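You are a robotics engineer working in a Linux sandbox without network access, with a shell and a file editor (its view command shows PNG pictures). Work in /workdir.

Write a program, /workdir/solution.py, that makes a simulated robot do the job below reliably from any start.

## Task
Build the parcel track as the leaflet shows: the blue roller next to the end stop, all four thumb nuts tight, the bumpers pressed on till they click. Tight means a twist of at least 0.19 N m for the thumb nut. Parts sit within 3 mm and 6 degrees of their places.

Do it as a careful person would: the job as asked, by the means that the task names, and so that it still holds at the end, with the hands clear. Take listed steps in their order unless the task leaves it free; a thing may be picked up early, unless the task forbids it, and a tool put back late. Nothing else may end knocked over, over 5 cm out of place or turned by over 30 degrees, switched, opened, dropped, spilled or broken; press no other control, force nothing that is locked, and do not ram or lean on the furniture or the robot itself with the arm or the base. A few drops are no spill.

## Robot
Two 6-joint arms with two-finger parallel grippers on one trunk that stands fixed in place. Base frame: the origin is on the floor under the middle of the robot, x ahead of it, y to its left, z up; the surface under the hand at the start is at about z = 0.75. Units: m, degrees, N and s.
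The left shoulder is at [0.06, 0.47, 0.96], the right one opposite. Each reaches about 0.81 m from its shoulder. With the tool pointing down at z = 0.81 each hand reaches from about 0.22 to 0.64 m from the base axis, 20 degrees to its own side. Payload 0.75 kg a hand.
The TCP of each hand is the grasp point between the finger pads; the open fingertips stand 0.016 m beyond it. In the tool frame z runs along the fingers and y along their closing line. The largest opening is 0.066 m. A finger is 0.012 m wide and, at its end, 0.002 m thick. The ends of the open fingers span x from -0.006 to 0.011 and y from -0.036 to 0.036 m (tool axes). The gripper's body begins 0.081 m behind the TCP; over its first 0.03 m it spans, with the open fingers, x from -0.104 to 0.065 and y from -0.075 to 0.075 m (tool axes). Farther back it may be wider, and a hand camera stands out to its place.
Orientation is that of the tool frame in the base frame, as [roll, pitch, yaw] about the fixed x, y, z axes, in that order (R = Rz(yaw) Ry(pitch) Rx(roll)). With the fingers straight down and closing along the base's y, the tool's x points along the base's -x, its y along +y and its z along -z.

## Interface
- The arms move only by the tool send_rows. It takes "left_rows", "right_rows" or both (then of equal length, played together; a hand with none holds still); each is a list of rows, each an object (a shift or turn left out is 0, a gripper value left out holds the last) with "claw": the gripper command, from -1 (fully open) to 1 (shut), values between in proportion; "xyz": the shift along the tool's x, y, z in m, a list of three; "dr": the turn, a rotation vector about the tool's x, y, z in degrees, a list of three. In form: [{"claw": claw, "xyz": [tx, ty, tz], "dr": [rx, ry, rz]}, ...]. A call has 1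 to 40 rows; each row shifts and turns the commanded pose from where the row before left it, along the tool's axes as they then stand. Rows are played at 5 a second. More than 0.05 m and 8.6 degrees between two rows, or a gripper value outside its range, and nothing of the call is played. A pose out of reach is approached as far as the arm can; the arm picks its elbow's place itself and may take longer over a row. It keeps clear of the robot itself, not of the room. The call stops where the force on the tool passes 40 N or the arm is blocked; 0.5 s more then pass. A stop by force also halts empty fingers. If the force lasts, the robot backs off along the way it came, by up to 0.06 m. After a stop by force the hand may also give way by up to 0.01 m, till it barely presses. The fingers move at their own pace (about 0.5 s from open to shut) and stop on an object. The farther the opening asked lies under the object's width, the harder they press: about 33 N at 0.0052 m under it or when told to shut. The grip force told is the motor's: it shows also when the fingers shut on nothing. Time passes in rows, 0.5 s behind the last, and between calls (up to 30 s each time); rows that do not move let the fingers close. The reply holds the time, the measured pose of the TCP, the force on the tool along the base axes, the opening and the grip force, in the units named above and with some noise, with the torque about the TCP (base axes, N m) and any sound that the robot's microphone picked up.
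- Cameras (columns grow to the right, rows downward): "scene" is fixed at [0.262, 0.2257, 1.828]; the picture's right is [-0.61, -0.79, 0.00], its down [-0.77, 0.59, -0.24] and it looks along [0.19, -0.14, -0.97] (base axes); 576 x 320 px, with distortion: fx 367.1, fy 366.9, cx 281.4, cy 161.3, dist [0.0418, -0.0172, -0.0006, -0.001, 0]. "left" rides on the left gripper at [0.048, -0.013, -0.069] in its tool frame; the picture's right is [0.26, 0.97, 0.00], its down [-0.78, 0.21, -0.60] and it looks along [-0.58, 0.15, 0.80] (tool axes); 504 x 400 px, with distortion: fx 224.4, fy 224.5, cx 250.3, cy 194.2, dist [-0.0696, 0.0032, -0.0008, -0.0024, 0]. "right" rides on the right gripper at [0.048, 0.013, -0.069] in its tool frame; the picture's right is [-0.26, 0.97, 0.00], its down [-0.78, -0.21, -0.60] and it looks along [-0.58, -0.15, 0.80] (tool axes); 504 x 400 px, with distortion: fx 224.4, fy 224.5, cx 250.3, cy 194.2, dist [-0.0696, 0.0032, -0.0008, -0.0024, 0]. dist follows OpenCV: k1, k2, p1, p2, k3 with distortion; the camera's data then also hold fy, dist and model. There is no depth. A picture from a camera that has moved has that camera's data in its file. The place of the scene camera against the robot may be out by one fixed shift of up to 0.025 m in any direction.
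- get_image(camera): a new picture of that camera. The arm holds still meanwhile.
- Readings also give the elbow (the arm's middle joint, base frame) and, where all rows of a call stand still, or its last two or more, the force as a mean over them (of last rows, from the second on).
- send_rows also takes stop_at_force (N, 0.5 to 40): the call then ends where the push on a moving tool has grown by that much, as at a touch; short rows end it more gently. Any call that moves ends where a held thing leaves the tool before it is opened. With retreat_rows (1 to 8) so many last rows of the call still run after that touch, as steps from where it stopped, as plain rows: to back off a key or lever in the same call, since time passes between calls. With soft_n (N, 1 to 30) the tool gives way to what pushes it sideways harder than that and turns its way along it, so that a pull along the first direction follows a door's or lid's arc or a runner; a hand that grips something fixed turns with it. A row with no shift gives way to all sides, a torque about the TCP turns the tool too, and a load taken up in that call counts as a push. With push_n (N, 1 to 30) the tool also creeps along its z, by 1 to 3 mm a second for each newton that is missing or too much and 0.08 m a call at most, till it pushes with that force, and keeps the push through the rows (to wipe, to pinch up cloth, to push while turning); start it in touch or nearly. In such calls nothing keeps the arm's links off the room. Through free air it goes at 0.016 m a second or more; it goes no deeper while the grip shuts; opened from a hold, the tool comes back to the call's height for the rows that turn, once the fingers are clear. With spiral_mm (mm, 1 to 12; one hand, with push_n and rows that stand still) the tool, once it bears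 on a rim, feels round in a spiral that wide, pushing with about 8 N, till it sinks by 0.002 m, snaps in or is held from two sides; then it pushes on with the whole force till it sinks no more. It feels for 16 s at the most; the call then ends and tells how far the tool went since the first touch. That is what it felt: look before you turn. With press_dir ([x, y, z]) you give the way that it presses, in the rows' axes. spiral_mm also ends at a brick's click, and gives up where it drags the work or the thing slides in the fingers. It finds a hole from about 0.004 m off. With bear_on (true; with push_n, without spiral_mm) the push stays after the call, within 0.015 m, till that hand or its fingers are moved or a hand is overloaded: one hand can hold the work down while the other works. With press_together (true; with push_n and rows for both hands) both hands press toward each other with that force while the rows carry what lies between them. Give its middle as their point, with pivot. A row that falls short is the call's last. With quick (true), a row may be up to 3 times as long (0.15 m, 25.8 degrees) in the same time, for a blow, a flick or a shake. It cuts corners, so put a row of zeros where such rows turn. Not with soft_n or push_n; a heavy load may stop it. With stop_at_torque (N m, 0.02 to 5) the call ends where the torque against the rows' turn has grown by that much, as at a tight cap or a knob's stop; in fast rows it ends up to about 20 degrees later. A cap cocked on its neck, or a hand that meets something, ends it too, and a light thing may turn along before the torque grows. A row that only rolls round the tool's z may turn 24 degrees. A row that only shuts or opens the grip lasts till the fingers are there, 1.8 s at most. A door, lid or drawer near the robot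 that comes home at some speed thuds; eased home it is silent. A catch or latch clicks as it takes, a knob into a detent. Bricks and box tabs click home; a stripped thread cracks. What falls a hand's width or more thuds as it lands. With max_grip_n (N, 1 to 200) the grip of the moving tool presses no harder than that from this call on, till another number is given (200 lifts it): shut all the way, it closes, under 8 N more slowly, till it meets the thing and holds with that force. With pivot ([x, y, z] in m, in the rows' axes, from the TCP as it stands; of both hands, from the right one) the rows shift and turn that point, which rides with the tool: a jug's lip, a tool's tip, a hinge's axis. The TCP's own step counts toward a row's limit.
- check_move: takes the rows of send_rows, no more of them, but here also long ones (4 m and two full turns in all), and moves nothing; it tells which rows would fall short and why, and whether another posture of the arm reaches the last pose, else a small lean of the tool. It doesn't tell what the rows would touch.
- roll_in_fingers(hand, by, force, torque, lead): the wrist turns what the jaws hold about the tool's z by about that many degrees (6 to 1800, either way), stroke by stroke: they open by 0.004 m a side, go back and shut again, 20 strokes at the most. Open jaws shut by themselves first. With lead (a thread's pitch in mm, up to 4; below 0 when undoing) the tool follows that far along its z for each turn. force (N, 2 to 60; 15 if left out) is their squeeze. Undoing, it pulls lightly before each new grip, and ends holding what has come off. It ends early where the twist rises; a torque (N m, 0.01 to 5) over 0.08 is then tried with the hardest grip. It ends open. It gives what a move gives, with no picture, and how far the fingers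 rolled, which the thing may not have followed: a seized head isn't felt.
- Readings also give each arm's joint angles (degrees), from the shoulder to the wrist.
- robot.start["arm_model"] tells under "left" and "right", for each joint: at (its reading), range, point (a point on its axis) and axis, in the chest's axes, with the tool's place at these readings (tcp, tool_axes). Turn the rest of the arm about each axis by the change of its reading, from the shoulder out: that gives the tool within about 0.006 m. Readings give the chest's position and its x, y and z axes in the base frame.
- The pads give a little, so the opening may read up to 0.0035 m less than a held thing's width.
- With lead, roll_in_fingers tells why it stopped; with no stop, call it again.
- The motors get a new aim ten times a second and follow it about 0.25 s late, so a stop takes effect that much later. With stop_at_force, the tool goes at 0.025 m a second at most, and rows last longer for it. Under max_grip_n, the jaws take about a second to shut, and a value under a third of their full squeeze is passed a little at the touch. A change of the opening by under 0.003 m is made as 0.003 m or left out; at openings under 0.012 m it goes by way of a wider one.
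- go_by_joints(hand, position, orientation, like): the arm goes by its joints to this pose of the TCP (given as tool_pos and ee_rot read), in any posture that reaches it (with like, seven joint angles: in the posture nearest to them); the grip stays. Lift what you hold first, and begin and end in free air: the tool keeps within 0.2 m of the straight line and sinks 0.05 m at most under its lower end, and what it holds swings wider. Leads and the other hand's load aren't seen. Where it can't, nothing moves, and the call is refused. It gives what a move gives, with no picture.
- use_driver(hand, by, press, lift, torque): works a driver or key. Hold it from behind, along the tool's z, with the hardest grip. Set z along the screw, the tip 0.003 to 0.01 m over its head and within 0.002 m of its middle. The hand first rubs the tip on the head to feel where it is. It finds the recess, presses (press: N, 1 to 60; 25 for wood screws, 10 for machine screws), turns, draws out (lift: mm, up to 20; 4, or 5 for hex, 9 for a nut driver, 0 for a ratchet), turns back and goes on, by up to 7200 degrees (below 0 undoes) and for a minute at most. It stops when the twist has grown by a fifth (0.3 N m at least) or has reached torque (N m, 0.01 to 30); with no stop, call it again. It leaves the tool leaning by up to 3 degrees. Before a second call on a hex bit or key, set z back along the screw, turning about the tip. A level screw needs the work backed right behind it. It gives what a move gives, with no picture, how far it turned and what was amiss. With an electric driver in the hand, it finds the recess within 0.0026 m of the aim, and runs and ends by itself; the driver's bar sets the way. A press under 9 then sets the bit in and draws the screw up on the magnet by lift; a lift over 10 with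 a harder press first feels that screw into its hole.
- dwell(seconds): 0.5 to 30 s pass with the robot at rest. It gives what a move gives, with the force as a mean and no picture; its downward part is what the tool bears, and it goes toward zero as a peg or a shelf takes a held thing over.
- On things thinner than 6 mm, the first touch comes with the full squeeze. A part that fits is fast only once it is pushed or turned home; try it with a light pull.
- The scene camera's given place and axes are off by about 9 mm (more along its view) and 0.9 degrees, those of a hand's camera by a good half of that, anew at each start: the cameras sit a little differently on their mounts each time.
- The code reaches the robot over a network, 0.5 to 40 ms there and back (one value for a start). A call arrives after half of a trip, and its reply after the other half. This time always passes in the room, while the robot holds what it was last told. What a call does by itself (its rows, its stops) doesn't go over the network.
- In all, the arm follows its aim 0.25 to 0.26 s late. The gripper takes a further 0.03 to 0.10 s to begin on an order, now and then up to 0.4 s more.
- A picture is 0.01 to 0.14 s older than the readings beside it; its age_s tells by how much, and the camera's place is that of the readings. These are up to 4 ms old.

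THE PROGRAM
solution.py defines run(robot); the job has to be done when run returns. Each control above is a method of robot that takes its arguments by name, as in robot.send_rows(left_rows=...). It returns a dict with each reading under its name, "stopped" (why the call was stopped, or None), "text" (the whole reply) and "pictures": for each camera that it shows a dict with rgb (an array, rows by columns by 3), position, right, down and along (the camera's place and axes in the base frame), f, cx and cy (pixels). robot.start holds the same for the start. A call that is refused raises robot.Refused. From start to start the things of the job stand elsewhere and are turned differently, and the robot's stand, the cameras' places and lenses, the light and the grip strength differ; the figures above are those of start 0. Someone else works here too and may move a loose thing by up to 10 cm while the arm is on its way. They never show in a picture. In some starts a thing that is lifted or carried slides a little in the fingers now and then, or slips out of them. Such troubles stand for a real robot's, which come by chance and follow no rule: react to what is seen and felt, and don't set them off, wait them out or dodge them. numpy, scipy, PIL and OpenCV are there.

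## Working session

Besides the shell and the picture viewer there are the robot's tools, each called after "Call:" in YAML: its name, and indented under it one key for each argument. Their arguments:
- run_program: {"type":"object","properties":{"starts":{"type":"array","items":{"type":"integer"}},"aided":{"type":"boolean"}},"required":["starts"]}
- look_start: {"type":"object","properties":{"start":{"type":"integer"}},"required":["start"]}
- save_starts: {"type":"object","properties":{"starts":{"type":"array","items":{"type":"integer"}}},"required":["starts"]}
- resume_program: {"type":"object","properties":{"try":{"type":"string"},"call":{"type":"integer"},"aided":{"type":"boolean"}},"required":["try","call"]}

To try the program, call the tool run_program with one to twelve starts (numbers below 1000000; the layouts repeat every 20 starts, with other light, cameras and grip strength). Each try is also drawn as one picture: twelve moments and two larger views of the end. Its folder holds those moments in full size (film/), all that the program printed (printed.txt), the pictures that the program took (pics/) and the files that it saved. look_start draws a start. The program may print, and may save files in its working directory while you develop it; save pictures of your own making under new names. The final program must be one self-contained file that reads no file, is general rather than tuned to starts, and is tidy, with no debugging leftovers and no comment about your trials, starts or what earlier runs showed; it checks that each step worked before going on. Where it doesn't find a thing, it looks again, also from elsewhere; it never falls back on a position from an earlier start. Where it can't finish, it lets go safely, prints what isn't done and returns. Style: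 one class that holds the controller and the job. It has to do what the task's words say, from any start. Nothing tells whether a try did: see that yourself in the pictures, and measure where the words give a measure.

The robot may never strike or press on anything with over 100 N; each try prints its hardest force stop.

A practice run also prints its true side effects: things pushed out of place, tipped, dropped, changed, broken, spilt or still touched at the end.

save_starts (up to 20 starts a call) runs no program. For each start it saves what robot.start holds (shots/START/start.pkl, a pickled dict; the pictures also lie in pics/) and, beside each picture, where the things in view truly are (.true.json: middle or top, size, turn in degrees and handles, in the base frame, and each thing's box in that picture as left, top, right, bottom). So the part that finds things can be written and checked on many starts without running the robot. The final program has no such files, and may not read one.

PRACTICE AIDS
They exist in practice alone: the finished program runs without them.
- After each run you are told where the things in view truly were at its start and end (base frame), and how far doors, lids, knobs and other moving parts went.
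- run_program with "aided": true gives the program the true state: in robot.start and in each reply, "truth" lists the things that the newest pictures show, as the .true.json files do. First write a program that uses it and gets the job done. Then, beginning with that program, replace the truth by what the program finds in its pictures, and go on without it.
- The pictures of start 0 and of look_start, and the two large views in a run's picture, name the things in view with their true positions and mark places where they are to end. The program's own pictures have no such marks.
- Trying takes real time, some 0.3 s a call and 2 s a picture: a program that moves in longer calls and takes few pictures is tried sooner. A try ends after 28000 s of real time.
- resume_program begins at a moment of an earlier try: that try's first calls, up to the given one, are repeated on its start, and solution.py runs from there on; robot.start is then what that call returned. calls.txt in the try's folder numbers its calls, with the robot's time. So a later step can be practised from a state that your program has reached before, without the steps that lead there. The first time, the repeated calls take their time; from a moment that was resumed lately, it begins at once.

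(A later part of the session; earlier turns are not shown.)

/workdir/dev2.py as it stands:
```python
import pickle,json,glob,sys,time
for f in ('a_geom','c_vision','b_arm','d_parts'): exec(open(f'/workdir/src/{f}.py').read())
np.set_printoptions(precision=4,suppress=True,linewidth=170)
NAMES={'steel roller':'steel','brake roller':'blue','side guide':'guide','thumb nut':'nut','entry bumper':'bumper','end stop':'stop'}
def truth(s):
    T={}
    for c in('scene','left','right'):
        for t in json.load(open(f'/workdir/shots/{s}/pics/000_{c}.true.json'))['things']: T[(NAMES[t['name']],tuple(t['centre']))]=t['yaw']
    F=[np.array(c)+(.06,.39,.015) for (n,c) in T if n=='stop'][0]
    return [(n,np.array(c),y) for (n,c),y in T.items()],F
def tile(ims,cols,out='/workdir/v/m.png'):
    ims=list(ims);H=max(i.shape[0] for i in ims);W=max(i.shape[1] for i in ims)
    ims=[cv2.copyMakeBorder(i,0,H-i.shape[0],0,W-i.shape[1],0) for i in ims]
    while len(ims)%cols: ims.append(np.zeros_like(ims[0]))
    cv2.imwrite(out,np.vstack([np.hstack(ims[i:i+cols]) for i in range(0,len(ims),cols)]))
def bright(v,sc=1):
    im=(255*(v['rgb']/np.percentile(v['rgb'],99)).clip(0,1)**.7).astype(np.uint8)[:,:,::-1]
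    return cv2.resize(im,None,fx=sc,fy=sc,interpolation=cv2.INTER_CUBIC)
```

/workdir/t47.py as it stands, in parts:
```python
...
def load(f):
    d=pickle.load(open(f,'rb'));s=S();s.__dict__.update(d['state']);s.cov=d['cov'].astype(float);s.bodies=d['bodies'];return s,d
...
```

```bash
cd /workdir && cat src/g_nuts.py src/g_zflow.py src/x_dev.py; cat e12.py e14.py
```

```text
    # ------------------------------------------------------------ nuts and bumpers

    def take(self, hand, name, G):
        """Pick up a small part with grasp G. Where it lies badly for that, move it to a better spot first."""
        kind = self.bodies[name]["kind"]
        cost, U = self.stance(hand, kind, self.lying(name), G, self.relief([name]))
        if cost > 5:
            plans = {mover: self.plan(mover, name, [self.lying(name)]) for mover in HANDS}
            mover = min(HANDS, key=lambda h: plans[h][0])
            if plans[mover][1] is None:
                raise RuntimeError(f"neither hand can get at {name}")
            self.park(other(mover))
            self.pick(mover, name, *plans[mover][1:])
            self.set_down(mover, name, (hand, G))
            cost, U = self.stance(hand, kind, self.lying(name), G, self.relief([name]))
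        if U is None:
            raise RuntimeError(f"the {hand} hand cannot get at {name}")
        self.park(other(hand))
        self.pick(hand, name, G, U)

    def arc(self, hand, centre, G, relief):
        """The best clockwise stroke that grasp G can make about an upright axis: its cost, its first and last
        heading, and those of its easiest stretch."""
        headings, best = np.arange(0, -720, -2.5), (np.inf, 0, 0)
        costs = [min(1e6, self.effort(hand, pose(centre, turn(EZ, a)) @ G, relief, self.room("nut")))
                 for a in headings[:144]]
        sums = np.cumsum(np.r_[0, costs, costs])

        def means(steps):
            return (sums[steps + 1:] - sums[:-steps - 1]) / (steps + 1)

        for steps in range(5, 61):
            first = means(steps)[:144].argmin()
            if means(steps)[first] < 1e3:
                best = min(best, (60 / steps + means(steps)[first] / 4, first, steps))
        cost, first, steps = best
        fewer = min(steps, 18)
        easy = first + means(fewer)[first:first + steps - fewer + 1].argmin()
        return cost, headings[[first, first + steps]], headings[[easy, easy + fewer]]

    def spanner(self, name, seat):
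        """The hand and the grasp that turn a nut on its stud best."""
        centre, relief = carry(self.where("frame"), seat[:3, 3]), self.relief([name])
        cost, hand, G = min(((cost / 3 + self.arc(hand, centre, G, relief)[0], hand, G)
                             for hand in HANDS for cost, G in self.grasps("nut")), key=cheapest)
        if not np.isfinite(cost):
            raise RuntimeError(f"neither hand can turn {name} on its stud")
        return hand, G

    def heading(self, hand, G, near):
        """The heading, as near to a given one as whole turns allow, that the hand gives a nut held with grasp G."""
        R = self.where(hand)[:3, :3] @ G[:3, :3].T
        return near + (np.degrees(np.arctan2(R[1, 0], R[0, 0])) - near + 180) % 360 - 180

    def swing(self, hand, centre, G, last, free=True, opening=None):
        """Take the tool round an upright axis to a heading, once the fingers have an opening.
        Tells how far it went clockwise."""
        first = self.heading(hand, G, last)
        path = [self.solve(hand, pose(centre, turn(EZ, heading)) @ G)
                for heading in np.linspace(first, last, int(abs(last - first) / 7.9) + 2)[1:]]
        path = [q for q in path if q is not None]
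        if not path:
            raise RuntimeError(f"the {hand} arm cannot make the stroke")
        if opening is None:
            self.drive(hand, path, free)
        else:
            self.drive(hand, path, free, claw_for(opening), pause=2)
        return first - self.heading(hand, G, last)

    def twist(self, hand):
        """The clockwise twist about the upright that the hand exerts, joint friction included."""
        return self.last[hand + "_torque"][2]

    def start_nut(self, hand, name, seat):
        """Set a held nut on its stud and turn it till a light pull shows that the thread has taken."""
        body = self.bodies[name]
        centre = carry(self.where("frame"), seat[:3, 3])
        cost, _, (first, last) = self.arc(hand, centre + THREAD * EZ, inverse(body["pose"]), self.relief())
        if not np.isfinite(cost):
            raise RuntimeError(f"{name} sits badly in the fingers")
        over = self.line_up(hand, name, seat, NUT_ENTRY, pose(centre, turn(EZ, first)))
        for attempt in range(12):
            G = inverse(body["pose"])
            axis = (over(THREAD, beside(attempt)) @ body["pose"])[:3, 3]
            self.settle(hand, over(NUT_ENTRY + 0.004, beside(attempt)))
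            self.glide(hand, over(THREAD - 0.003, beside(attempt)), 0.003, free=False)
            body.update(turned=self.swing(hand, axis - 0.003 * EZ, G, last, free=False), running=None)
            if not self.comes_up(hand) and self.holds(hand, name):
                self.relax(hand)
                self.jaws(hand, self.room("nut"))
                self.held[hand] = None
                return self.put(name, "frame", self.where("frame") @ raised(seat, THREAD), (0.3, 0.3, 0.5), 0.3)
            self.glide(hand, raised(self.where(hand), 0.007), 0.004)
            self.swing(hand, axis + (NUT_ENTRY + 0.005 - THREAD) * EZ, G, first)
            self.watch(hand, name, touched=True)
        raise RuntimeError(f"{name} does not take on its stud")

    def screw(self, hand, name, seat, G):
        """Turn a started nut down stroke by stroke, till the twist has grown well beyond what is asked for.

        The last strokes are made in short steps, whose twists are held against that of the freely running nut."""
        body, beyond = self.bodies[name], 0
        _, wide, easy = self.arc(hand, carry(self.where("frame"), seat[:3, 3]), G, self.relief([name]))
        for stroke in range(250):
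            left = 360 * THREAD / PITCH - body["turned"]
            body["pose"] = raised(seat, max(0, PITCH * left / 360))
            if beyond > 0.12 or left < -900:
                break
            probing = left < (70 if body["running"] is not None else 600)
            first, last = easy if probing else wide
            self.swing(hand, self.where(name)[:3, 3], G, first, opening=self.room("nut"))
            if stroke % (1 + int(200 / (wide[0] - wide[1]))) == 0:
                self.jostle()
                self.look(hand)
            centre, twists = self.where(name)[:3, 3], []
            self.settle(hand, pose(centre, turn(EZ, first)) @ G, 0.0015, 2)
            steps = max(3, int(np.ceil((first - last) / 7.5)))
            for heading in np.linspace(first, last, steps + 1)[1:] if probing else [max(last, first - left + 55)]:
                body["turned"] += self.swing(hand, centre, G, heading, free=False, opening=None if twists else 0)
                if not self.holds(hand, name):
                    raise RuntimeError(f"{name} is not between the fingers")
                twists.append(self.twist(hand))
                if probing and body["running"] is not None:
                    beyond += max(0, twists[-1] - body["running"] - TIGHT)
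                if beyond > 0.12:
                    break
            if probing and body["running"] is None:
                body["running"] = np.percentile(twists, 75)
        self.jaws(hand, self.room("nut"))
        self.glide(hand, raised(self.where(hand), 0.03), 0.006)
        if beyond <= 0.12:
            raise RuntimeError(f"{name} does not get tight")

    def fit_nut(self, name, seat):
        hand, G = self.spanner(name, seat)
        if self.bodies[name]["parent"] == "frame":
            heading = self.arc(hand, carry(self.where("frame"), seat[:3, 3]), G, self.relief([name]))[2][0]
            self.seize(hand, name, G, pose(self.where(name)[:3, 3], turn(EZ, heading)))
        else:
            self.take(hand, name, G)
            self.start_nut(hand, name, seat)
        self.screw(hand, name, seat, G)
        self.confirm(hand, name, seat)

    def fit_bumper(self, name, seat):
        goal = self.where("frame") @ seat
        plans = {hand: self.plan(hand, name, [goal]) for hand in HANDS}
        hand = min(HANDS, key=lambda h: plans[h][0])
        _, G, U = plans[hand]
        if G is None:
            raise RuntimeError(f"neither hand can bring {name} to its peg")
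        if self.bodies[name]["parent"] == "frame":
            self.seize(hand, name, G, pose(self.where(name)[:3, 3], U[:3, :3]))
            self.attach(hand, name)
        else:
            self.take(hand, name, G)
            self.heard = ""
            self.thread(hand, name, seat, PEG_TOP, [PEG_TOP - 0.0035])
        for newtons in (10, 16, 21, 25, 28, 31, 33, 35, 35, None):
            if "snap" in self.heard or "click" in self.heard:
                break
            if newtons is None:
                raise RuntimeError(f"{name} does not click")
            self.press(hand, newtons)
        self.release(hand, name, "frame", self.where("frame") @ seat)
        self.confirm(hand, name, seat)

    # ------------------------------------------------------------ the job

    def fit_long(self, name, seat):
        """Put a roller, the end stop or a guide into its seat; a guide slides down its studs by itself."""
        kind = self.bodies[name]["kind"]
        entry = dict(stop=STOP_DEPTH, guide=STUD_TOP).get(kind, ROLLER_ENTRY)
        drop = 0 if kind != "guide" else 0.014 if seat[0, 3] > 0 else 0.004
        hand = self.fetch(name, self.where("frame") @ raised(seat, drop))
        heights = [entry - drop - 0.004, 0.0035]
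        self.thread(hand, name, raised(seat, drop), entry - drop, heights[heights[0] < 0.006:])
        self.release(hand, name, "frame", self.where("frame") @ seat)
        self.confirm(hand, name, seat)
        self.park(other(hand))

    def steps(self):
        """The kinds of parts with their seats, in the leaflet's order."""
        slots = [pose((0, y, -0.008)) for y in SLOT_Y]
        if not self.parts("steel"):
            self.seek("steel")
        roller = self.parts("steel")[0]
        near = sum(self.plan("left", roller, [self.where("frame") @ slot])[0] < 3.5 for slot in slots[:6])
        return ([("steel", slot) for slot in slots[:near][::-1] + slots[near:6]]
                + [("blue", slots[6]), ("stop", pose((0, STOP_Y, 0.031 - STOP_DEPTH)))]
                + [("guide", pose((x, 0, 0.007), turn(EZ, 90))) for x in (RAIL_X, -RAIL_X)]
                + [("nut", pose((x, y, 0.023))) for y in (-STUD_Y, STUD_Y) for x in (RAIL_X, -RAIL_X)]
                + [("bumper", pose((x, PEG_Y, 0.011))) for x in (RAIL_X, -RAIL_X)])

    def loose(self, *kinds):
        return [name for name in self.parts(*kinds) if not self.bodies[name]["fitted"]]

    def fit(self, kind, seat, attempt):
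        """One try at filling a seat; a part that was left unfinished on the frame comes first."""
        for hand in HANDS:
            if self.adrift[hand]:
                self.park(hand)
        if not self.loose(kind):
            self.seek(kind)
        middle = carry(self.where("frame"), (RAIL_X if kind == "guide" else -0.15, 0, 0))
        names = sorted(self.loose(kind), key=lambda name: np.linalg.norm(self.where(name)[:3, 3] - middle))
        name = next((name for name in names if self.bodies[name]["parent"]), names[attempt % len(names)])
        dict(nut=self.fit_nut, bumper=self.fit_bumper).get(kind, self.fit_long)(name, seat)
        self.jostle()

    def accomplish(self, kind, seat):
        for attempt in range(7):
            try:
                if attempt:
                    self.let_go()
                    self.survey()
                return self.fit(kind, seat, attempt)
            except (RuntimeError, self.robot.Refused) as trouble:
                reason = str(trouble)
        raise RuntimeError(reason)

    def let_go(self):
        """Put down what the hands hold, or leave it where it sticks, and take them out of the way."""
        for hand in sorted(HANDS, key=lambda h: self.held[h] is not None):
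            name = self.held[hand]
            self.relax(hand)
            if not name or not self.holds(hand, name):
                if name:
                    self.held[hand], self.bodies[name]["lost"] = None, True
                self.jaws(hand, self.opening[hand] + 0.01)
                if self.where(hand)[2, 3] < RAIL_TOP + 0.08:
                    self.glide(hand, raised(self.where(hand), 0.035), 0.006)
            elif self.bodies[name]["kind"] in ("nut", "bumper") and not self.comes_up(hand):
                self.release(hand, name, "frame", pose(self.where(name)[:3, 3]))
            else:
                self.glide(hand, raised(self.where(hand), 0.035), 0.006)
                self.set_down(hand, name)
            self.park(hand)

    def survey(self):
        """Find the frame and the parts on the mat anew, from above."""
        for hand in HANDS:
            self.park(hand)
        for name in self.loose():
            self.bodies[name]["lost"] = self.bodies[name]["parent"] is None
        view = self.picture("scene")
        if not self.measure(view, "frame", 0.3, SHOVE):
            self.find_frame()
        self.spot(view)

    def seek(self, kind):
        """Look for a missing part from above, and then all over the mat with the hand cameras."""
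        self.survey()
        for x, y in itertools.product((-0.18, 0), (-0.33, 0.33, -0.11, 0.11)):
            if not self.loose(kind):
                hand, target = HANDS[y < 0], carry(self.where("frame"), (x, y, MAT_TOP - RAIL_TOP))
                self.park(other(hand))
                self.face(hand, target, 0.24)
                self.spot(self.picture(hand), [kind], np.add.outer(target[:2], (-0.13, 0.13)))
        if not self.loose(kind):
            raise RuntimeError(f"no {kind} is to be found")

    def build(self):
        try:
            self.prepare()
            for kind, seat in self.steps():
                self.accomplish(kind, seat)
        except (RuntimeError, self.robot.Refused) as trouble:
            print(f"Stopped: {trouble}.")
        try:
            self.let_go()
        except (RuntimeError, self.robot.Refused) as trouble:
            print(f"The hands are not clear: {trouble}.")
        for kind, shape in KINDS.items():
            missing = shape["count"] - len(self.parts(kind)) + len(self.loose(kind))
            if missing:
                print(f"Not fitted: {missing} x {shape['title']}.")
import pickle,time
np.set_printoptions(precision=4,suppress=True,linewidth=170)
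NAMES={'steel roller':'steel','brake roller':'blue','side guide':'guide','thumb nut':'nut','entry bumper':'bumper','end stop':'stop'}
STD='clock,tool_pos,ee_rot,contact_force,torque,opening,gripper_force,joint angles,elbow,chest position,chest axes,truth,mean force,right joints allow a turn about the tool\'s z of,left joints allow a turn about the tool\'s z of,'.split(',')
def mmdeg(d): return '[%s|%s]'%(' '.join('%.1f'%(x*1e3) for x in d[:3]),' '.join('%.1f'%np.degrees(x) for x in d[3:]))
class Dev(ParcelTrack):
    def __init__(s,robot,state=None):
        s.n=0;s.truth=[];s.moves=[];s.sends=[];s.logf=open('log.txt','w');s.calls=0
        class R:
            start=robot.start;Refused=robot.Refused
            def __getattr__(_,k):
                def f(**kw):
                    r=getattr(robot,k)(**kw);s.calls+=1;s.truth=r.get('truth',s.truth)
                    if k=='get_image': s.raw=r['pictures'][kw['camera']]
                    else:
                        ex=[l for l in r['text'].split('\n') if l.split(':')[0].replace('left_','').replace('right_','') not in STD]
                        if ex or r['stopped']: s.log('  TEXT',k,ex,r['stopped'])
                    return r
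                return f
        if state: s.adrift=dict.fromkeys(HANDS,False);s.frame_seen=False;s.__dict__.update(state);s.robot=R();s.moves=[];s.sends=[]
        else: super().__init__(R())
    def checkpoint(s,tag):
        d={k:v for k,v in s.__dict__.items() if k not in('robot','logf','moves','sends','raw')};d['last']={k:v for k,v in s.last.items() if k!='pictures'}
        pickle.dump(d,open('ck_%s.pkl'%tag,'wb'));s.log('CHECKPOINT',tag)
    def believe(s,hand,aim):
        if hand in s.aim: s.log('  BELIEVE',hand,np.round(np.degrees(aim-s.aim[hand]),1))
        super().believe(hand,aim)
    def log(s,*a): print('%d %.0f'%(s.calls,s.last['clock']),*a,file=s.logf,flush=True)
    def picture(s,eye):
        v=super().picture(eye);s.n+=1;v['n']=s.n
        im=(255*(v['rgb']/np.percentile(v['rgb'],99)).clip(0,1)**.7).astype(np.uint8)[:,:,::-1]
        v['im']=cv2.resize(im,None,fx=2,fy=2,interpolation=cv2.INTER_CUBIC);s.flush(v)
        pickle.dump(dict(raw=s.raw,eye=eye,truth=s.truth,state={k:getattr(s,k) for k in('q','opening','held','mount','aim')},cov=s.cov.astype(np.float32),bodies={k:{a:b for a,b in d.items() if a!='solids'} for k,d in s.bodies.items()}),open('v%03d.pkl'%s.n,'wb'))
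        return v
    def flush(s,v): cv2.imwrite('v%03d.jpg'%v['n'],v['im'] if v['name'][0]=='s' else v['im'][::-1,::-1])
    def err(s,name):
        k=s.bodies[name].get('kind');p=s.where(name)[:3,3]
        c=[np.array(t['centre']) for t in s.truth if NAMES.get(t['name'])==k]
        return np.round((p-min(c,key=lambda c:np.linalg.norm(c-p)))*1e3,1) if c else ''
    def tru(s,name):
        k=s.bodies[name].get('kind');p=s.where(name)[:3,3];c=[t for t in s.truth if NAMES.get(t['name'])==k]
        return {a:b for a,b in min(c,key=lambda t:np.linalg.norm(np.array(t['centre'])-p)).items() if a not in('box','name','size')} if c else None
    def measure(s,v,name,*a,**k):
        t=time.process_time();r=super().measure(v,name,*a,**k);f=v['fit']
        s.log('  v%03d'%v['n'],v['name'][0],name,'ok' if r else 'NO','%.2f'%f['share'],f['count'],mmdeg(f['twist']),'far %.1f'%f.get('far',0),'SHIFTED' if v['shifted'] else '',s.err(name) if 'kind' in s.bodies[name] else '','%.1fs'%(time.process_time()-t))
        for p,g in zip(f.get('pixels',[]),f.get('good',[])): cv2.circle(v['im'],tuple(np.round(((p+.5)*2-.5)*16).astype(int)),18,((0,255,0) if name=='frame' else (255,255,0)) if g else (0,0,255),-1,cv2.LINE_AA,4)
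        s.flush(v);return r
    def drive(s,hand,path,free=True,claw=None,pause=0):
        q0=s.q[hand];way=s.lead(hand,path)[1];super().drive(hand,path,free,claw,pause)
        s.moves.append((hand,q0,path[-1],s.aim[hand],s.q[hand],way,len(path),free,s.held[hand],s.last[hand+'_contact_force']))
        s.log('    drive',hand[0],len(path),mmdeg(difference(s.where(hand),s.tool_at(hand,path[-1]))),np.round(np.degrees(s.q[hand]-path[-1]),2),way.astype(int),'F',s.last[hand+'_contact_force'])
    def send(s,hand,aims,claws=None,free=True):
        q0=s.q[hand];a0=s.aim[hand];super().send(hand,aims,claws,free)
        s.sends.append(dict(hand=hand,q0=q0,a0=a0,aims=aims,q=s.q[hand],F=s.last[hand+'_contact_force'],T=s.last[hand+'_torque'],t=s.last['clock'],call=s.calls,held=s.held[hand],op=s.opening[hand]))
    def fit(s,kind,seat,attempt):
        if not attempt: s.k=getattr(s,'k',0)+1
        s.log('STEP',s.k,kind,seat[:3,3],attempt)
        try: super().fit(kind,seat,attempt)
        except RuntimeError as e:
            import traceback;s.log('FAIL',s.k,kind,e,[f.name for f in traceback.extract_tb(e.__traceback__) if f.name not in('f','fit')]);s.fails=getattr(s,'fails',0)+1
            if s.fails>7: raise SystemError('too many')
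            raise
        s.checkpoint('%02d'%s.k)
    def let_go(s):
        try: super().let_go()
        except RuntimeError as e:
            import traceback;s.log('FAIL','let_go',e,[f.name for f in traceback.extract_tb(e.__traceback__) if f.name not in('f','fit')]);raise
    def twist(s,hand):
        r=super().twist(hand);n=[n for n in s.parts('nut') if 'turned' in s.bodies[n] and np.linalg.norm(s.where(n)[:3,3]-s.where(hand)[:3,3])<.04]
        s.log('    tw %.2f'%r,'turned %.0f'%s.bodies[n[0]]['turned'] if n else '',s.last[hand+'_torque'],s.last[hand+'_contact_force'],s.opening[hand]);return r
    def look(s,eye,name=None,wary=True):
        r=super().look(eye,name,wary)
        if not name:
            for n in s.parts('nut'):
                if np.linalg.norm(s.where(n)[:3,3]-s.where(eye)[:3,3])<.04: s.log('    NUT',s.tru(n),s.bodies[n].get('turned'))
        return r
    def dump(s):
        pickle.dump(s.sends,open('sends.pkl','wb'))
        pickle.dump(s.moves,open('moves.pkl','wb'))
        for h in HANDS: s.log(h,'offset',np.round(np.degrees(s.bodies[h]['offset']),2),'base',mmdeg(difference(s.where(h+' base'),shoulder(h))),'mount',mmdeg(difference(s.bodies[h+' camera']['pose'],s.mount[h])))
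        if 'frame' in s.bodies: s.log('frame',mmdeg(difference(s.where('frame'),np.eye(4))))
def traced(n):
    def f(s,*a,**k):
        s.log('>',n,*[x for x in a if isinstance(x,(str,float,int))]);r=getattr(ParcelTrack,n)(s,*a,**k)
        if n=='plan' and r[1] is not None: s.log('  plan %.1f'%r[0],'grasp',np.round(r[1][:3,3]*1e3),'tool z',np.round((r[2]@r[1])[:3,2],2),'q',np.round(np.degrees(s.solve(a[0],r[2]@r[1]))))
        if n in('jaws','press','relax'): s.log('    op',s.opening[a[0]],s.last[a[0]+'_gripper_force'],'F',s.last[a[0]+'_contact_force'],s.last[a[0]+'_torque'],'at',np.round(s.where(a[0])[:3,3],4))
        if n in('height_over','misfit'): s.log('    '+n+' %.1f'%(r*1e3))
        if n=='face': s.log('    face',a[0],*(('dist %.0f'%(1e3*np.linalg.norm(carry(r,s.mount[a[0]][:3,3])-a[1])),np.round(r[:3,:3]@LINE_OF_SIGHT,2),np.round(np.degrees(s.q[a[0]]))) if r is not None else ('NONE',)))
        if n=='sits': s.log('    sits',r,np.round(1e3*(np.abs(carry(inverse(a[1])@inverse(s.where('frame'))@s.where(a[0]),s.ends(a[0])))-np.abs(s.ends(a[0]))).ravel(),1))
        if n=='spanner': s.log('  spanner',r[0],'lean %.1f'%np.degrees(np.arccos(-r[1][2,2])),r[1][:3,3],*s.arc(r[0],carry(s.where('frame'),a[1][:3,3]),r[1],s.relief([a[0]])))
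        if n.startswith('fit_'): s.log('DONE',a[0],s.tru(a[0]))
        return r
    setattr(Dev,n,f)
for n in 'fetch grip find_fingers find_frame learn_arm spot plan pick insert thread line_up release jaws press relax park height_over travel hand_over fit_long fit_nut fit_bumper screw start_nut take spanner sits confirm face survey seek seize comes_up set_down'.split():
    if hasattr(ParcelTrack,n): traced(n)
def run(robot):
    import base64,zlib
    s=Dev(robot,pickle.loads(zlib.decompress(base64.b64decode(STATE))) if 'STATE' in globals() else None)
    try: experiment(s)
    except Exception:
        import traceback;print(traceback.format_exc().splitlines()[-1]);s.log(traceback.format_exc())
    s.dump()
def experiment(s):
    if not hasattr(s,'todo'): s.prepare();s.todo=s.steps();s.checkpoint('00')
    for kind,seat in s.todo[getattr(s,'k',0):]: s.accomplish(kind,seat)
    for h in HANDS: s.park(h)
    s.picture('scene');print('all done')
def experiment(s):
    k=s.k
    for kind,seat in s.todo[k:k+4]: s.accomplish(kind,seat)
    print('done')
```

```bash
cd /workdir && cat lg.sh; for s in 56 66; do echo == $s; awk '/STEP 8 /,/STEP 9 /' runs/024_start$s/log.txt | grep -E "height_over|> thread|> line_up|face|  plan|DONE|stop 1 (ok|NO)|sits" | cut -c1-150 | tail -n +1 | head -70; done
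```

```text
#!/bin/bash
# lg.sh run from to : compact log between call numbers
awk -v a=$2 -v b=$3 '$1+0>=a && $1+0<=b' runs/$1/log.txt | grep -vE "> (plan|travel|height_over|jaws|relax|park)" | sed -E 's/ \[[-0-9. ]+\] \[[-01 ]+\] F/ F/; s/ +/ /g; s/ [0-9.]+s$//' | cut -c1-${4:-150}
== 56
237 468   plan 0.8 grasp [ 1.  0. 29.] tool z [ 0.17  0.   -0.98] q [ 20.  28. 100.  -6.  41.  19.]
239 472   v089 r stop 1 ok 0.84 94 [-0.9 1.2 -0.6|-0.1 0.1 -0.5] far 1.6  [ 3.4 -2.1 -0. ] 0.2s
244 480 > thread right stop 1 0.026
244 480 > line_up right stop 1 0.026
245 483 > face left 0.17
246 490     face left dist 260 [ 0.26 -0.79 -0.55] [-36.  44.  54. -32.  52.  47.]
247 490   v090 l stop 1 ok 0.80 104 [-2.3 -0.6 -0.8|-1.2 -0.3 0.7] far 1.9  [ 2.5 -3.2 -2. ] 0.2s
248 490   v091 r stop 1 ok 0.52 25 [-0.1 -0.3 0.1|0.3 -0.1 0.3] far 1.2  [ 3.  -2.4 -1.6] 0.1s
250 492   v092 l stop 1 ok 0.93 129 [0.0 -0.5 -0.1|-0.3 -0.1 0.1] far 1.0  [ 3.2 -3.2 -2.1] 0.2s
251 492   v093 r stop 1 ok 0.52 28 [-0.0 -0.0 0.0|0.0 0.0 0.0] far 0.3  [ 3.4 -2.1 -2.1] 0.1s
257 498   v094 l stop 1 ok 0.88 119 [-0.4 -0.5 -0.0|-0.3 0.4 0.1] far 1.0  [ 2.5 -2.8 -2. ] 0.2s
258 498   v095 r stop 1 ok 0.53 27 [0.0 0.1 -0.1|0.0 -0.0 0.0] far 0.4  [ 2.9 -2.5 -1.7] 0.1s
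258 498 > height_over stop 1
258 498     height_over 24.7
261 501   v096 l stop 1 ok 0.93 128 [-0.2 -0.1 -0.4|-0.1 0.0 0.1] far 0.6  [ 2.5 -3.1 -1.5] 0.2s
262 501   v097 r stop 1 ok 0.56 29 [0.0 -0.0 0.0|0.0 0.0 0.0] far 0.2  [ 2.7 -2.9 -1.2] 0.1s
267 506   v098 l stop 1 ok 0.91 121 [-0.3 -0.2 -0.1|-0.1 0.4 0.0] far 0.4  [ 3.2 -2.8 -2. ] 0.2s
268 506   v099 r stop 1 ok 0.55 27 [-0.0 -0.0 0.1|0.0 0.0 0.0] far 0.3  [ 3.2 -2.4 -2.1] 0.1s
268 506 > height_over stop 1
268 506     height_over 24.1
271 510   v100 l stop 1 ok 0.89 123 [0.2 -0.1 0.0|-0.1 -0.1 0.1] far 0.6  [ 2.8 -3.1 -2.5] 0.2s
272 510   v101 r stop 1 ok 0.59 29 [0.0 0.0 -0.0|0.0 0.0 0.0] far 0.1  [ 3.1 -2.8 -2. ] 0.1s
275 513   v102 l stop 1 ok 0.91 125 [-0.9 -0.1 0.6|0.1 2.0 0.0] far 1.2  [ 2.5 -3.1 -1.4] 0.2s
276 513   v103 r stop 1 ok 0.55 27 [0.0 0.1 -0.1|-0.0 -0.0 -0.0] far 0.5  [ 2.8 -3.1 -1.6] 0.1s
276 513 > height_over stop 1
276 513     height_over 23.8
279 516   v104 l stop 1 ok 0.93 128 [-0.3 0.0 0.0|0.0 0.6 0.0] far 0.3  [ 2.8 -3.1 -2.3] 0.3s
280 516   v105 r stop 1 ok 0.58 28 [0.0 0.0 -0.1|-0.0 -0.0 -0.0] far 0.4  [ 3.1 -2.8 -2.1] 0.1s
284 520   v106 l stop 1 ok 0.88 120 [-0.1 -0.7 -0.1|-0.2 0.1 0.0] far 1.0  [ 2.8 -3.3 -2.1] 0.2s
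285 520   v107 r stop 1 ok 0.59 28 [0.1 0.1 -0.3|-0.0 -0.1 -0.0] far 1.1  [ 3.1 -2.8 -1.9] 0.1s
285 520 > height_over stop 1
285 520     height_over 24.7
288 523   v108 l stop 1 ok 0.90 123 [-0.1 -0.1 -0.3|-0.0 0.1 0.0] far 0.3  [ 3.  -3.5 -1.6] 0.2s
289 523   v109 r stop 1 ok 0.61 29 [-0.0 0.0 0.0|-0.0 -0.1 -0.0] far 0.5  [ 3.  -3.3 -1.6] 0.1s
292 527   v110 l stop 1 ok 0.90 121 [0.1 -0.5 0.2|-0.1 -0.1 -0.0] far 0.9  [ 2.7 -3.6 -2.2] 0.2s
293 527   v111 r stop 1 ok 0.56 26 [0.0 0.1 -0.2|-0.0 -0.1 -0.0] far 0.8  [ 3.1 -3.3 -1.8] 0.1s
293 527 > height_over stop 1
293 527     height_over 24.9
296 530   v112 l stop 1 ok 0.84 117 [-0.2 -0.1 -0.4|-0.0 0.1 0.0] far 0.4  [ 2.3 -2.8 -2.1] 0.2s
297 530   v113 r stop 1 ok 0.60 29 [-0.0 -0.0 0.1|-0.0 -0.0 -0.0] far 0.3  [ 2.4 -2.5 -1.7] 0.1s
303 536   v114 l stop 1 ok 0.91 127 [0.1 0.1 0.3|0.1 0.0 -0.0] far 0.4  [ 2.9 -2.9 -1.8] 0.2s
304 536   v115 r stop 1 ok 0.60 29 [-0.0 -0.0 0.1|0.0 0.0 0.0] far 0.4  [ 3.2 -2.9 -1.9] 0.1s
304 536 > height_over stop 1
304 536     height_over 24.6
307 540   v116 l stop 1 ok 0.82 116 [-0.1 -0.0 -0.0|-0.0 0.0 0.0] far 0.1  [ 2.3 -3.  -2.3] 0.2s
308 540   v117 r stop 1 ok 0.64 31 [-0.0 -0.0 0.1|0.0 0.0 0.0] far 0.2  [ 2.6 -3.  -2.1] 0.1s
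315 547   v118 l stop 1 ok 0.91 122 [-0.4 0.1 0.3|0.0 0.0 -0.0] far 0.4  [ 2.2 -3.  -1.7] 0.2s
316 547   v119 r stop 1 ok 0.60 28 [-0.0 -0.0 0.0|0.0 0.0 0.0] far 0.1  [ 2.4 -2.9 -1.8] 0.1s
316 547 > height_over stop 1
316 547     height_over 24.5
319 550   v120 l stop 1 ok 0.81 113 [0.2 0.2 -0.1|0.0 0.0 0.0] far 0.3  [ 2.4 -3.  -1.9] 0.2s
320 550   v121 r stop 1 ok 0.62 29 [0.0 0.0 -0.0|0.0 0.0 0.0] far 0.1  [ 2.8 -2.9 -1.7] 0.1s
325 555   v122 l stop 1 ok 0.92 126 [0.5 -0.1 0.3|-0.1 -2.3 -0.0] far 1.3  [ 2.6 -3.2 -1.9] 0.3s
326 555   v123 r stop 1 ok 0.61 28 [-0.0 -0.0 0.1|0.0 0.0 0.0] far 0.5  [ 2.7 -2.9 -1.8] 0.1s
326 555 > height_over stop 1
326 555     height_over 24.4
329 559   v124 l stop 1 ok 0.90 123 [0.2 -0.1 0.2|-0.0 -0.2 0.0] far 0.3  [ 2.9 -2.9 -1.4] 0.3s
330 559   v125 r stop 1 ok 0.65 30 [0.0 0.0 -0.0|0.0 0.0 0.0] far 0.3  [ 2.3 -2.9 -1.2] 0.1s
333 562   v126 l stop 1 ok 0.91 122 [-0.4 -0.4 0.0|-0.1 0.1 0.0] far 0.7  [ 2.5 -3.2 -1.9] 0.3s
334 562   v127 r stop 1 ok 0.62 28 [0.1 0.1 -0.1|-0.0 0.0 0.0] far 0.5  [ 2.7 -3.1 -1.8] 0.1s
334 562 > height_over stop 1
334 562     height_over 24.5
337 566   v128 l stop 1 ok 0.88 117 [-0.2 -0.1 -0.3|-0.0 0.2 0.0] far 0.4  [ 2.5 -3.3 -1.9] 0.2s
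338 566   v129 r stop 1 ok 0.65 30 [0.0 0.0 -0.1|-0.0 -0.0 0.0] far 0.3  [ 2.7 -3.2 -1.5] 0.1s
344 572   v130 l stop 1 ok 0.91 123 [-0.2 -0.2 0.4|-0.0 0.3 0.0] far 0.5  [ 2.6 -2.5 -2. ] 0.2s
345 572   v131 r stop 1 ok 0.62 28 [0.0 0.0 -0.1|-0.0 -0.0 -0.0] far 0.3  [ 2.7 -2.3 -1.8] 0.1s
345 572 > height_over stop 1
345 572     height_over 24.5
348 576   v132 l stop 1 ok 0.89 126 [0.0 -0.1 -0.6|-0.0 -0.1 0.0] far 0.6  [ 2.7 -3.1 -2.4] 0.3s
349 576   v133 r stop 1 ok 0.64 29 [-0.0 -0.0 0.1|0.0 0.0 0.0] far 0.4  [ 2.8 -2.8 -2.2] 0.1s
== 66
235 478   plan 0.1 grasp [ 1.  0. 29.] tool z [ 0.17  0.   -0.98] q [ 20.  23. 109.  -5.  43.  20.]
237 481   v089 r stop 1 ok 0.66 67 [-0.6 -0.8 -0.2|-0.2 0.1 0.6] far 1.3  [13.7  1.8 -0.1] 0.2s
241 488 > thread right stop 1 0.026
241 488 > line_up right stop 1 0.026
242 491 > face left 0.17
243 498     face left dist 260 [ 0.09 -0.83 -0.55] [-36.  44.  54. -36.  58.  59.]
244 498   v090 l stop 1 ok 0.91 122 [-1.0 -0.9 -0.8|-1.2 0.0 -0.1] far 1.4  [10.3  1.1 -1.8] 0.2s
245 498   v091 r stop 1 ok 0.59 42 [-0.1 -0.1 0.1|0.2 -0.2 0.5] far 1.0  [10.3  1.9 -1.1] 0.1s
247 500   v092 l stop 1 ok 0.90 126 [-0.0 -0.3 0.1|-0.3 -0.1 0.0] far 0.9  [10.7  2.  -0.9] 0.2s
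248 500   v093 r stop 1 ok 0.53 43 [-0.0 -0.0 0.1|0.0 -0.0 0.0] far 0.2  [10.6  2.5 -1.4] 0.1s
250 503   v094 l stop 1 ok 0.96 134 [-0.3 -0.5 -0.2|-0.3 0.6 0.0] far 1.1  [11.   1.7 -1.2] 0.2s
251 503   v095 r stop 1 ok 0.47 42 [0.0 0.0 0.0|0.0 0.0 0.1] far 0.8  [11.2  2.1 -0.9] 0.1s
251 503 > height_over stop 1
251 503     height_over 25.2
254 506   v096 l stop 1 ok 0.91 128 [-0.1 -0.5 0.0|-0.2 -0.2 -0.0] far 1.0  [10.7  1.4 -1.6] 0.2s
255 506   v097 r stop 1 ok 0.53 44 [0.0 0.1 -0.1|-0.0 -0.0 -0.0] far 0.3  [10.7  2.7 -1.1] 0.1s
259 510   v098 l stop 1 ok 0.98 131 [-0.2 -0.4 -0.3|-0.2 0.4 0.0] far 0.8  [10.8  1.4 -1.5] 0.2s
260 510   v099 r stop 1 ok 0.54 45 [-0.0 -0.0 0.1|0.0 -0.0 0.0] far 0.4  [10.7  1.5 -1.2] 0.1s
260 510 > height_over stop 1
260 510     height_over 25.2
263 514   v100 l stop 1 ok 0.90 127 [0.0 -0.1 0.4|-0.1 -0.1 0.0] far 0.6  [10.2  1.4 -1.1] 0.2s
264 514   v101 r stop 1 ok 0.59 45 [0.0 0.0 0.1|0.0 -0.0 -0.0] far 0.5  [10.5  1.8 -1.2] 0.1s
267 517   v102 l stop 1 ok 0.96 133 [-0.6 -0.3 -0.4|-0.1 1.2 0.0] far 0.9  [10.2  1.6 -1.2] 0.2s
268 517   v103 r stop 1 ok 0.53 43 [0.0 0.0 -0.0|-0.0 -0.1 -0.0] far 0.8  [10.1  1.9 -0.7] 0.1s
268 517 > height_over stop 1
268 517     height_over 24.5
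271 520   v104 l stop 1 ok 0.88 125 [-0.2 0.2 0.2|0.0 0.9 -0.0] far 0.6  [10.7  1.2 -2.1] 0.2s
272 520   v105 r stop 1 ok 0.56 42 [-0.0 -0.1 0.2|-0.0 -0.1 -0.0] far 0.8  [10.7  1.6 -1.3] 0.1s
275 524   v106 l stop 1 ok 0.91 125 [-0.5 -0.7 -0.2|-0.2 0.2 0.0] far 1.1  [10.6  1.6 -1.6] 0.2s
276 524   v107 r stop 1 ok 0.46 42 [0.0 0.1 -0.1|0.0 -0.1 -0.0] far 0.9  [10.5  2.1 -1.1] 0.1s
276 524 > height_over stop 1
276 524     height_over 25.5
279 527   v108 l stop 1 ok 0.86 121 [0.3 0.1 0.1|-0.0 0.1 -0.0] far 0.4  [10.7  1.3 -1.2] 0.2s
280 527   v109 r stop 1 ok 0.58 44 [0.0 0.0 0.1|-0.0 -0.1 -0.0] far 0.8  [10.6  1.8 -0.6] 0.1s
283 531   v110 l stop 1 ok 0.96 134 [-0.9 -0.2 -0.4|-0.0 2.2 0.0] far 1.2  [10.4  1.7 -1.4] 0.2s
284 531   v111 r stop 1 ok 0.57 46 [0.0 0.0 0.1|-0.0 -0.1 -0.0] far 0.8  [10.5  2.  -1.1] 0.1s
284 531 > height_over stop 1
284 531     height_over 24.7
287 534   v112 l stop 1 ok 0.86 122 [-0.2 0.0 0.2|-0.0 0.3 -0.0] far 0.3  [10.4  1.9 -2. ] 0.2s
288 534   v113 r stop 1 ok 0.56 44 [-0.0 -0.0 0.1|-0.0 -0.1 -0.0] far 1.0  [10.4  2.4 -1.6] 0.1s
291 538   v114 l stop 1 ok 0.94 131 [-0.1 -0.2 -0.2|-0.1 0.4 -0.0] far 0.5  [10.3  1.6 -1.6] 0.2s
292 538   v115 r stop 1 ok 0.57 43 [-0.0 -0.1 0.2|0.0 0.0 0.0] far 0.6  [10.4  2.  -1.2] 0.1s
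292 538 > height_over stop 1
292 538     height_over 25.0
295 541   v116 l stop 1 ok 0.84 119 [0.1 -0.1 -0.0|-0.0 -0.1 -0.0] far 0.2  [10.   1.6 -1.3] 0.2s
296 541   v117 r stop 1 ok 0.61 45 [0.0 -0.0 0.2|-0.0 0.0 0.0] far 0.5  [10.2  2.  -0.8] 0.1s
299 544   v118 l stop 1 ok 0.97 130 [-0.3 -0.7 0.1|-0.2 0.3 0.0] far 1.3  [10.6  1.8 -1.4] 0.2s
300 544   v119 r stop 1 ok 0.65 57 [0.1 0.2 -0.1|0.1 -0.1 -0.0] far 1.6  [10.7  2.3 -0.7] 0.1s
300 544 > height_over stop 1
300 544     height_over 25.5
303 547   v120 l stop 1 ok 0.88 122 [-0.1 -0.1 -0.1|-0.0 -0.1 -0.0] far 0.3  [10.6  1.8 -2. ] 0.2s
304 547   v121 r stop 1 ok 0.61 45 [0.0 0.0 0.0|-0.0 -0.1 -0.0] far 0.8  [10.6  2.4 -1.4] 0.1s
307 550   v122 l stop 1 ok 0.92 131 [0.1 -0.0 -0.4|-0.0 0.5 0.0] far 0.6  [10.1  1.8 -1.7] 0.2s
308 550   v123 r stop 1 ok 0.60 43 [-0.0 -0.1 0.2|0.0 0.1 0.0] far 1.1  [10.3  2.2 -1. ] 0.1s
308 550 > height_over stop 1
308 550     height_over 25.1
311 554   v124 l stop 1 ok 0.90 124 [-0.1 -0.2 0.3|-0.0 0.2 -0.0] far 0.5  [ 9.9  2.2 -1.8] 0.2s
312 554   v125 r stop 1 ok 0.61 43 [0.0 0.0 0.1|0.0 0.1 0.0] far 0.6  [ 9.8  2.6 -1.1] 0.1s
315 557   v126 l stop 1 ok 0.94 128 [-0.3 -0.2 -0.3|-0.1 0.5 0.0] far 0.5  [10.1  2.2 -1.5] 0.2s
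316 557   v127 r stop 1 ok 0.62 43 [0.0 -0.0 0.1|0.0 0.1 0.0] far 0.8  [10.3  2.9 -0.8] 0.1s
316 557 > height_over stop 1
316 557     height_over 25.2
319 560   v128 l stop 1 ok 0.92 124 [-0.1 -0.5 -0.0|-0.1 -0.0 -0.0] far 0.8  [10.4  1.8 -1. ] 0.2s
320 560   v129 r stop 1 ok 0.61 43 [0.0 0.1 0.0|-0.0 0.0 0.0] far 0.5  [10.5  2.3 -1.5] 0.1s
323 564   v130 l stop 1 ok 0.96 132 [-0.5 -0.8 -0.3|-0.2 0.9 0.1] far 1.5  [ 9.8  2.  -1.5] 0.2s
324 564   v131 r stop 1 ok 0.52 52 [0.1 0.2 -0.1|0.0 -0.1 -0.0] far 1.4  [10.   2.6 -0.9] 0.1s
324 564 > height_over stop 1
324 564     height_over 24.8
327 567   v132 l stop 1 ok 0.89 122 [-0.3 -0.1 -0.0|-0.0 0.1 -0.0] far 0.3  [10.5  2.  -1.8] 0.2s
328 567   v133 r stop 1 ok 0.65 46 [0.0 0.1 -0.0|-0.0 -0.2 -0.0] far 1.2  [10.5  2.4 -1.3] 0.1s
```

```bash
cd /workdir && cat t47.py t51.py dev3.py | head -120; python3 -c "
import pickle
d=pickle.load(open('runs/024_start56/v094.pkl','rb'))
for t in d['truth']: print(t)
"
```

```text
# true in-hand pose through a hold: true centre (gauge-corrected) in the estimated tool frame, and true tilt
import sys,glob,pickle,os
exec(open('/workdir/solution.py').read())
class S(ParcelTrack):
    def __init__(s): pass
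def load(f):
    d=pickle.load(open(f,'rb'));s=S();s.__dict__.update(d['state']);s.cov=d['cov'].astype(float);s.bodies=d['bodies'];return s,d
FR={k:v for ks,v in (((0,16),(.56,.06)),((1,3),(.56,-.09)),((2,11),(.61,-.04)),((5,),(.61,.01)),((13,15),(.61,.06)),((4,9),(.51,.01)),((6,14,17,18,19),(.51,.06)),((8,),(.51,-.04)),((7,12),(.46,-.04)),((10,),(.46,.06))) for k in ks}
if __name__=='__main__':
  for r in sorted(glob.glob('runs/%s_start*'%sys.argv[1])):
    if sys.argv[2:] and r.split('start')[1] not in sys.argv[2:]: continue
    F=pose((*FR[int(r.split('start')[1])%20],RAIL_TOP))@pose((.001,.0005,0));prev=None;line=[]
    for f in sorted(glob.glob(r+'/v*.pkl')):
        s,d=load(f)
        for t in d['truth']:
            if t['name']=='track frame': F=pose((*t['centre'][:2],RAIL_TOP))
        for h,n in s.held.items():
            if n and F is not None and d['eye']==h:
                k=s.bodies[n]['kind'];p=s.where(n)[:3,3];G=s.where('frame')@inverse(F)
                c=[t for t in d['truth'] if NAMES.get(t['name'])==k]
                if not c: continue
                t=min(c,key=lambda t:np.linalg.norm(np.array(t['centre'])-p));P=carry(G,t['centre'])
                if np.linalg.norm(P-p)>.03: continue
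                e=s.where(n)[:3,0]@(p-P)*1e3 if k not in('nut','bumper') else np.linalg.norm((p-P)[:2])*1e3
                tl=abs(t['tilt']-(90 if k in('steel','blue') else 0))
                if (h,n)!=prev: line.append('\n' *(len(line)%3==0 and 0)+' %s%s v%s:'%(n[:2],h[0],f[-7:-4]));prev=(h,n);cnt=0
                cnt+=1
                if cnt<=4: line.append('%.0f%s'%(e,'/%d'%tl if tl>1 else ''))
    print(r[-2:],' '.join(line))
import glob,pickle,re,numpy as np,sys
FR={k:v for ks,v in (((0,16),(.56,.06)),((1,3),(.56,-.09)),((2,11),(.61,-.04)),((5,),(.61,.01)),((13,15),(.61,.06)),((4,9),(.51,.01)),((6,14,17,18,19),(.51,.06)),((8,),(.51,-.04)),((7,12),(.46,-.04)),((10,),(.46,.06))) for k in ks}
for r in sorted(glob.glob('runs/%s_start*'%sys.argv[1])):
    F=np.array(FR[int(r.split('start')[1])%20]);L=open(r+'/log.txt').read()
    out=[]
    for m in re.finditer(r"DONE (steel|blue|stop|guide) \d \{'centre': \[([-\d.]+), ([-\d.]+)",L):
        dx=float(m[2])-F[0];out.append('%s%+.0f'%(m[1][:2] if m[1]!='stop' else 'SP',1e3*(dx-np.sign(dx)*.076*(m[1]=='guide'))))
    tl=[];prev=None
    for f in sorted(glob.glob(r+'/v*.pkl')):
        d=pickle.load(open(f,'rb'))
        for h,n in d['state']['held'].items():
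            if n and n[:2] in('st','bl') and d['eye']==h:
                for t in d['truth']:
                    if 'roller' in t['name'] and .799<t['centre'][2]<.812 and abs(t['tilt']-90)>=2 and abs(t['centre'][0]-F[0])<.01: tl.append('%s:%s%+.0f/%d/%d'%(f[-7:-4],h[0],1e3*(t['centre'][0]-F[0]),t['tilt']-90,t['yaw']))
    print(r[-2:],' '.join(out),'|',' '.join(tl[:8]))
# rebuild the controller state of a dumped picture, offline
import pickle,json,glob,sys,time,os
src=''.join(open(f'/workdir/src/{f}.py').read() for f in ('a_geom','c_vision','b_arm','d_parts','e_core','f_job'))
for f in sorted(glob.glob('/workdir/src/g_*.py')): src+=open(f).read()
exec(src)
from dev2 import tile,bright,NAMES
np.set_printoptions(precision=4,suppress=True,linewidth=170)
def mmdeg(d): return '[%s|%s]'%(' '.join('%.1f'%(x*1e3) for x in d[:3]),' '.join('%.1f'%np.degrees(x) for x in d[3:]))
def load(f):
    d=pickle.load(open(f,'rb'));s=ParcelTrack.__new__(ParcelTrack)
    s.__dict__.update(d['state']);s.cov=d['cov'].astype(float);s.bodies=d['bodies'];s.bench=bench_solids();s.truth=d['truth']
    for k,b in s.bodies.items():
        if k=='frame': b['solids']=frame_solids()
        elif 'kind' in b: b['solids']=KINDS[b['kind']]['solids']
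    class R:
        def get_image(_,camera): return dict(pictures={camera:d['raw']})
    s.robot=R();v=s.picture(d['eye']);return s,v
def overlay(v,fit,im=None,sc=2):
    if im is None: im=bright(v,sc)
    for p,g in zip(fit.get('pixels',[]),fit.get('good',[])): cv2.circle(im,tuple(np.round(((p+.5)*sc-.5)*16).astype(int)),16,(255,255,0) if g else (0,0,255),-1,cv2.LINE_AA,4)
    return im
def plot(x,ys,title='',W=380,H=230,vl=(),yr=None,cols=((0,0,255),(0,150,0),(255,0,0),(0,0,0),(200,0,200),(0,160,200))):
    im=np.full((H,W,3),255,np.uint8);ys=np.atleast_2d(ys);lo,hi=yr or (np.nanmin(ys),np.nanmax(ys));x=np.asarray(x)
    X=lambda a:(np.asarray(a)-x.min())/np.ptp(x)*(W-1);Y=lambda a:H-5-(a-lo)/(hi-lo+1e-12)*(H-25)
    for a in vl: cv2.line(im,(int(X(a)),0),(int(X(a)),H),(190,190,190))
    for y,c in zip(ys,cols): cv2.polylines(im,[np.round(np.c_[X(x),Y(y)]*16).astype(np.int32)],False,c,1,cv2.LINE_AA,4)
    cv2.putText(im,'%s  y %.3g..%.3g'%(title,lo,hi),(3,13),0,.42,(0,0,0));cv2.rectangle(im,(0,0),(W-1,H-1),(0,0,0));return im
{'name': 'steel roller', 'centre': [0.559, 0.105, 0.796], 'size': [0.026, 0.026, 0.166], 'yaw': -90.0, 'tilt': 90, 'foot_top_z': [0.783, 0.809]}
{'name': 'steel roller', 'centre': [0.56, 0.014, 0.796], 'size': [0.026, 0.026, 0.166], 'yaw': -90.0, 'tilt': 90, 'foot_top_z': [0.779, 0.813]}
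{'name': 'steel roller', 'centre': [0.56, 0.151, 0.796], 'size': [0.026, 0.026, 0.166], 'yaw': -90.0, 'tilt': 90, 'foot_top_z': [0.783, 0.809]}
{'name': 'steel roller', 'centre': [0.561, -0.032, 0.796], 'size': [0.026, 0.026, 0.166], 'yaw': -90.0, 'tilt': 90, 'foot_top_z': [0.779, 0.813]}
{'name': 'steel roller', 'centre': [0.559, 0.198, 0.796], 'size': [0.026, 0.026, 0.166], 'yaw': -90.0, 'tilt': 90, 'foot_top_z': [0.779, 0.813]}
{'name': 'steel roller', 'centre': [0.559, 0.06, 0.796], 'size': [0.026, 0.026, 0.166], 'yaw': -90.0, 'tilt': 90, 'foot_top_z': [0.781, 0.811]}
{'name': 'brake roller', 'centre': [0.56, -0.078, 0.796], 'size': [0.026, 0.026, 0.166], 'yaw': -90.0, 'tilt': 90, 'foot_top_z': [0.779, 0.813]}
{'name': 'end stop', 'centre': [0.561, -0.119, 0.835], 'size': [0.006, 0.166, 0.062], 'yaw': -90.0, 'tilt': 1, 'foot_top_z': [0.804, 0.866]}
{'name': 'side guide', 'centre': [0.422, 0.05, 0.765], 'size': [0.31, 0.015, 0.014], 'yaw': -90.0, 'tilt': 0, 'foot_top_z': [0.758, 0.772]}
{'name': 'side guide', 'centre': [0.366, 0.07, 0.765], 'size': [0.31, 0.015, 0.014], 'yaw': -90.0, 'tilt': 0, 'foot_top_z': [0.758, 0.772]}
{'name': 'entry bumper', 'centre': [0.615, -0.2, 0.769], 'size': [0.028, 0.027, 0.022], 'yaw': -90.0, 'tilt': 0, 'foot_top_z': [0.758, 0.78]}
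{'name': 'thumb nut', 'centre': [0.53, -0.2, 0.767], 'size': [0.026, 0.026, 0.018], 'yaw': -90.0, 'tilt': 0, 'foot_top_z': [0.758, 0.776]}
{'name': 'thumb nut', 'centre': [0.53, -0.262, 0.767], 'size': [0.026, 0.026, 0.018], 'yaw': -90.0, 'tilt': 0, 'foot_top_z': [0.758, 0.776]}
{'name': 'entry bumper', 'centre': [0.615, -0.262, 0.769], 'size': [0.028, 0.027, 0.022], 'yaw': -90.0, 'tilt': 0, 'foot_top_z': [0.758, 0.78]}
{'name': 'thumb nut', 'centre': [0.455, -0.2, 0.767], 'size': [0.026, 0.026, 0.018], 'yaw': -90.0, 'tilt': 0, 'foot_top_z': [0.758, 0.776]}
{'name': 'thumb nut', 'centre': [0.455, -0.262, 0.767], 'size': [0.026, 0.026, 0.018], 'yaw': -90.0, 'tilt': 0, 'foot_top_z': [0.758, 0.776]}
```

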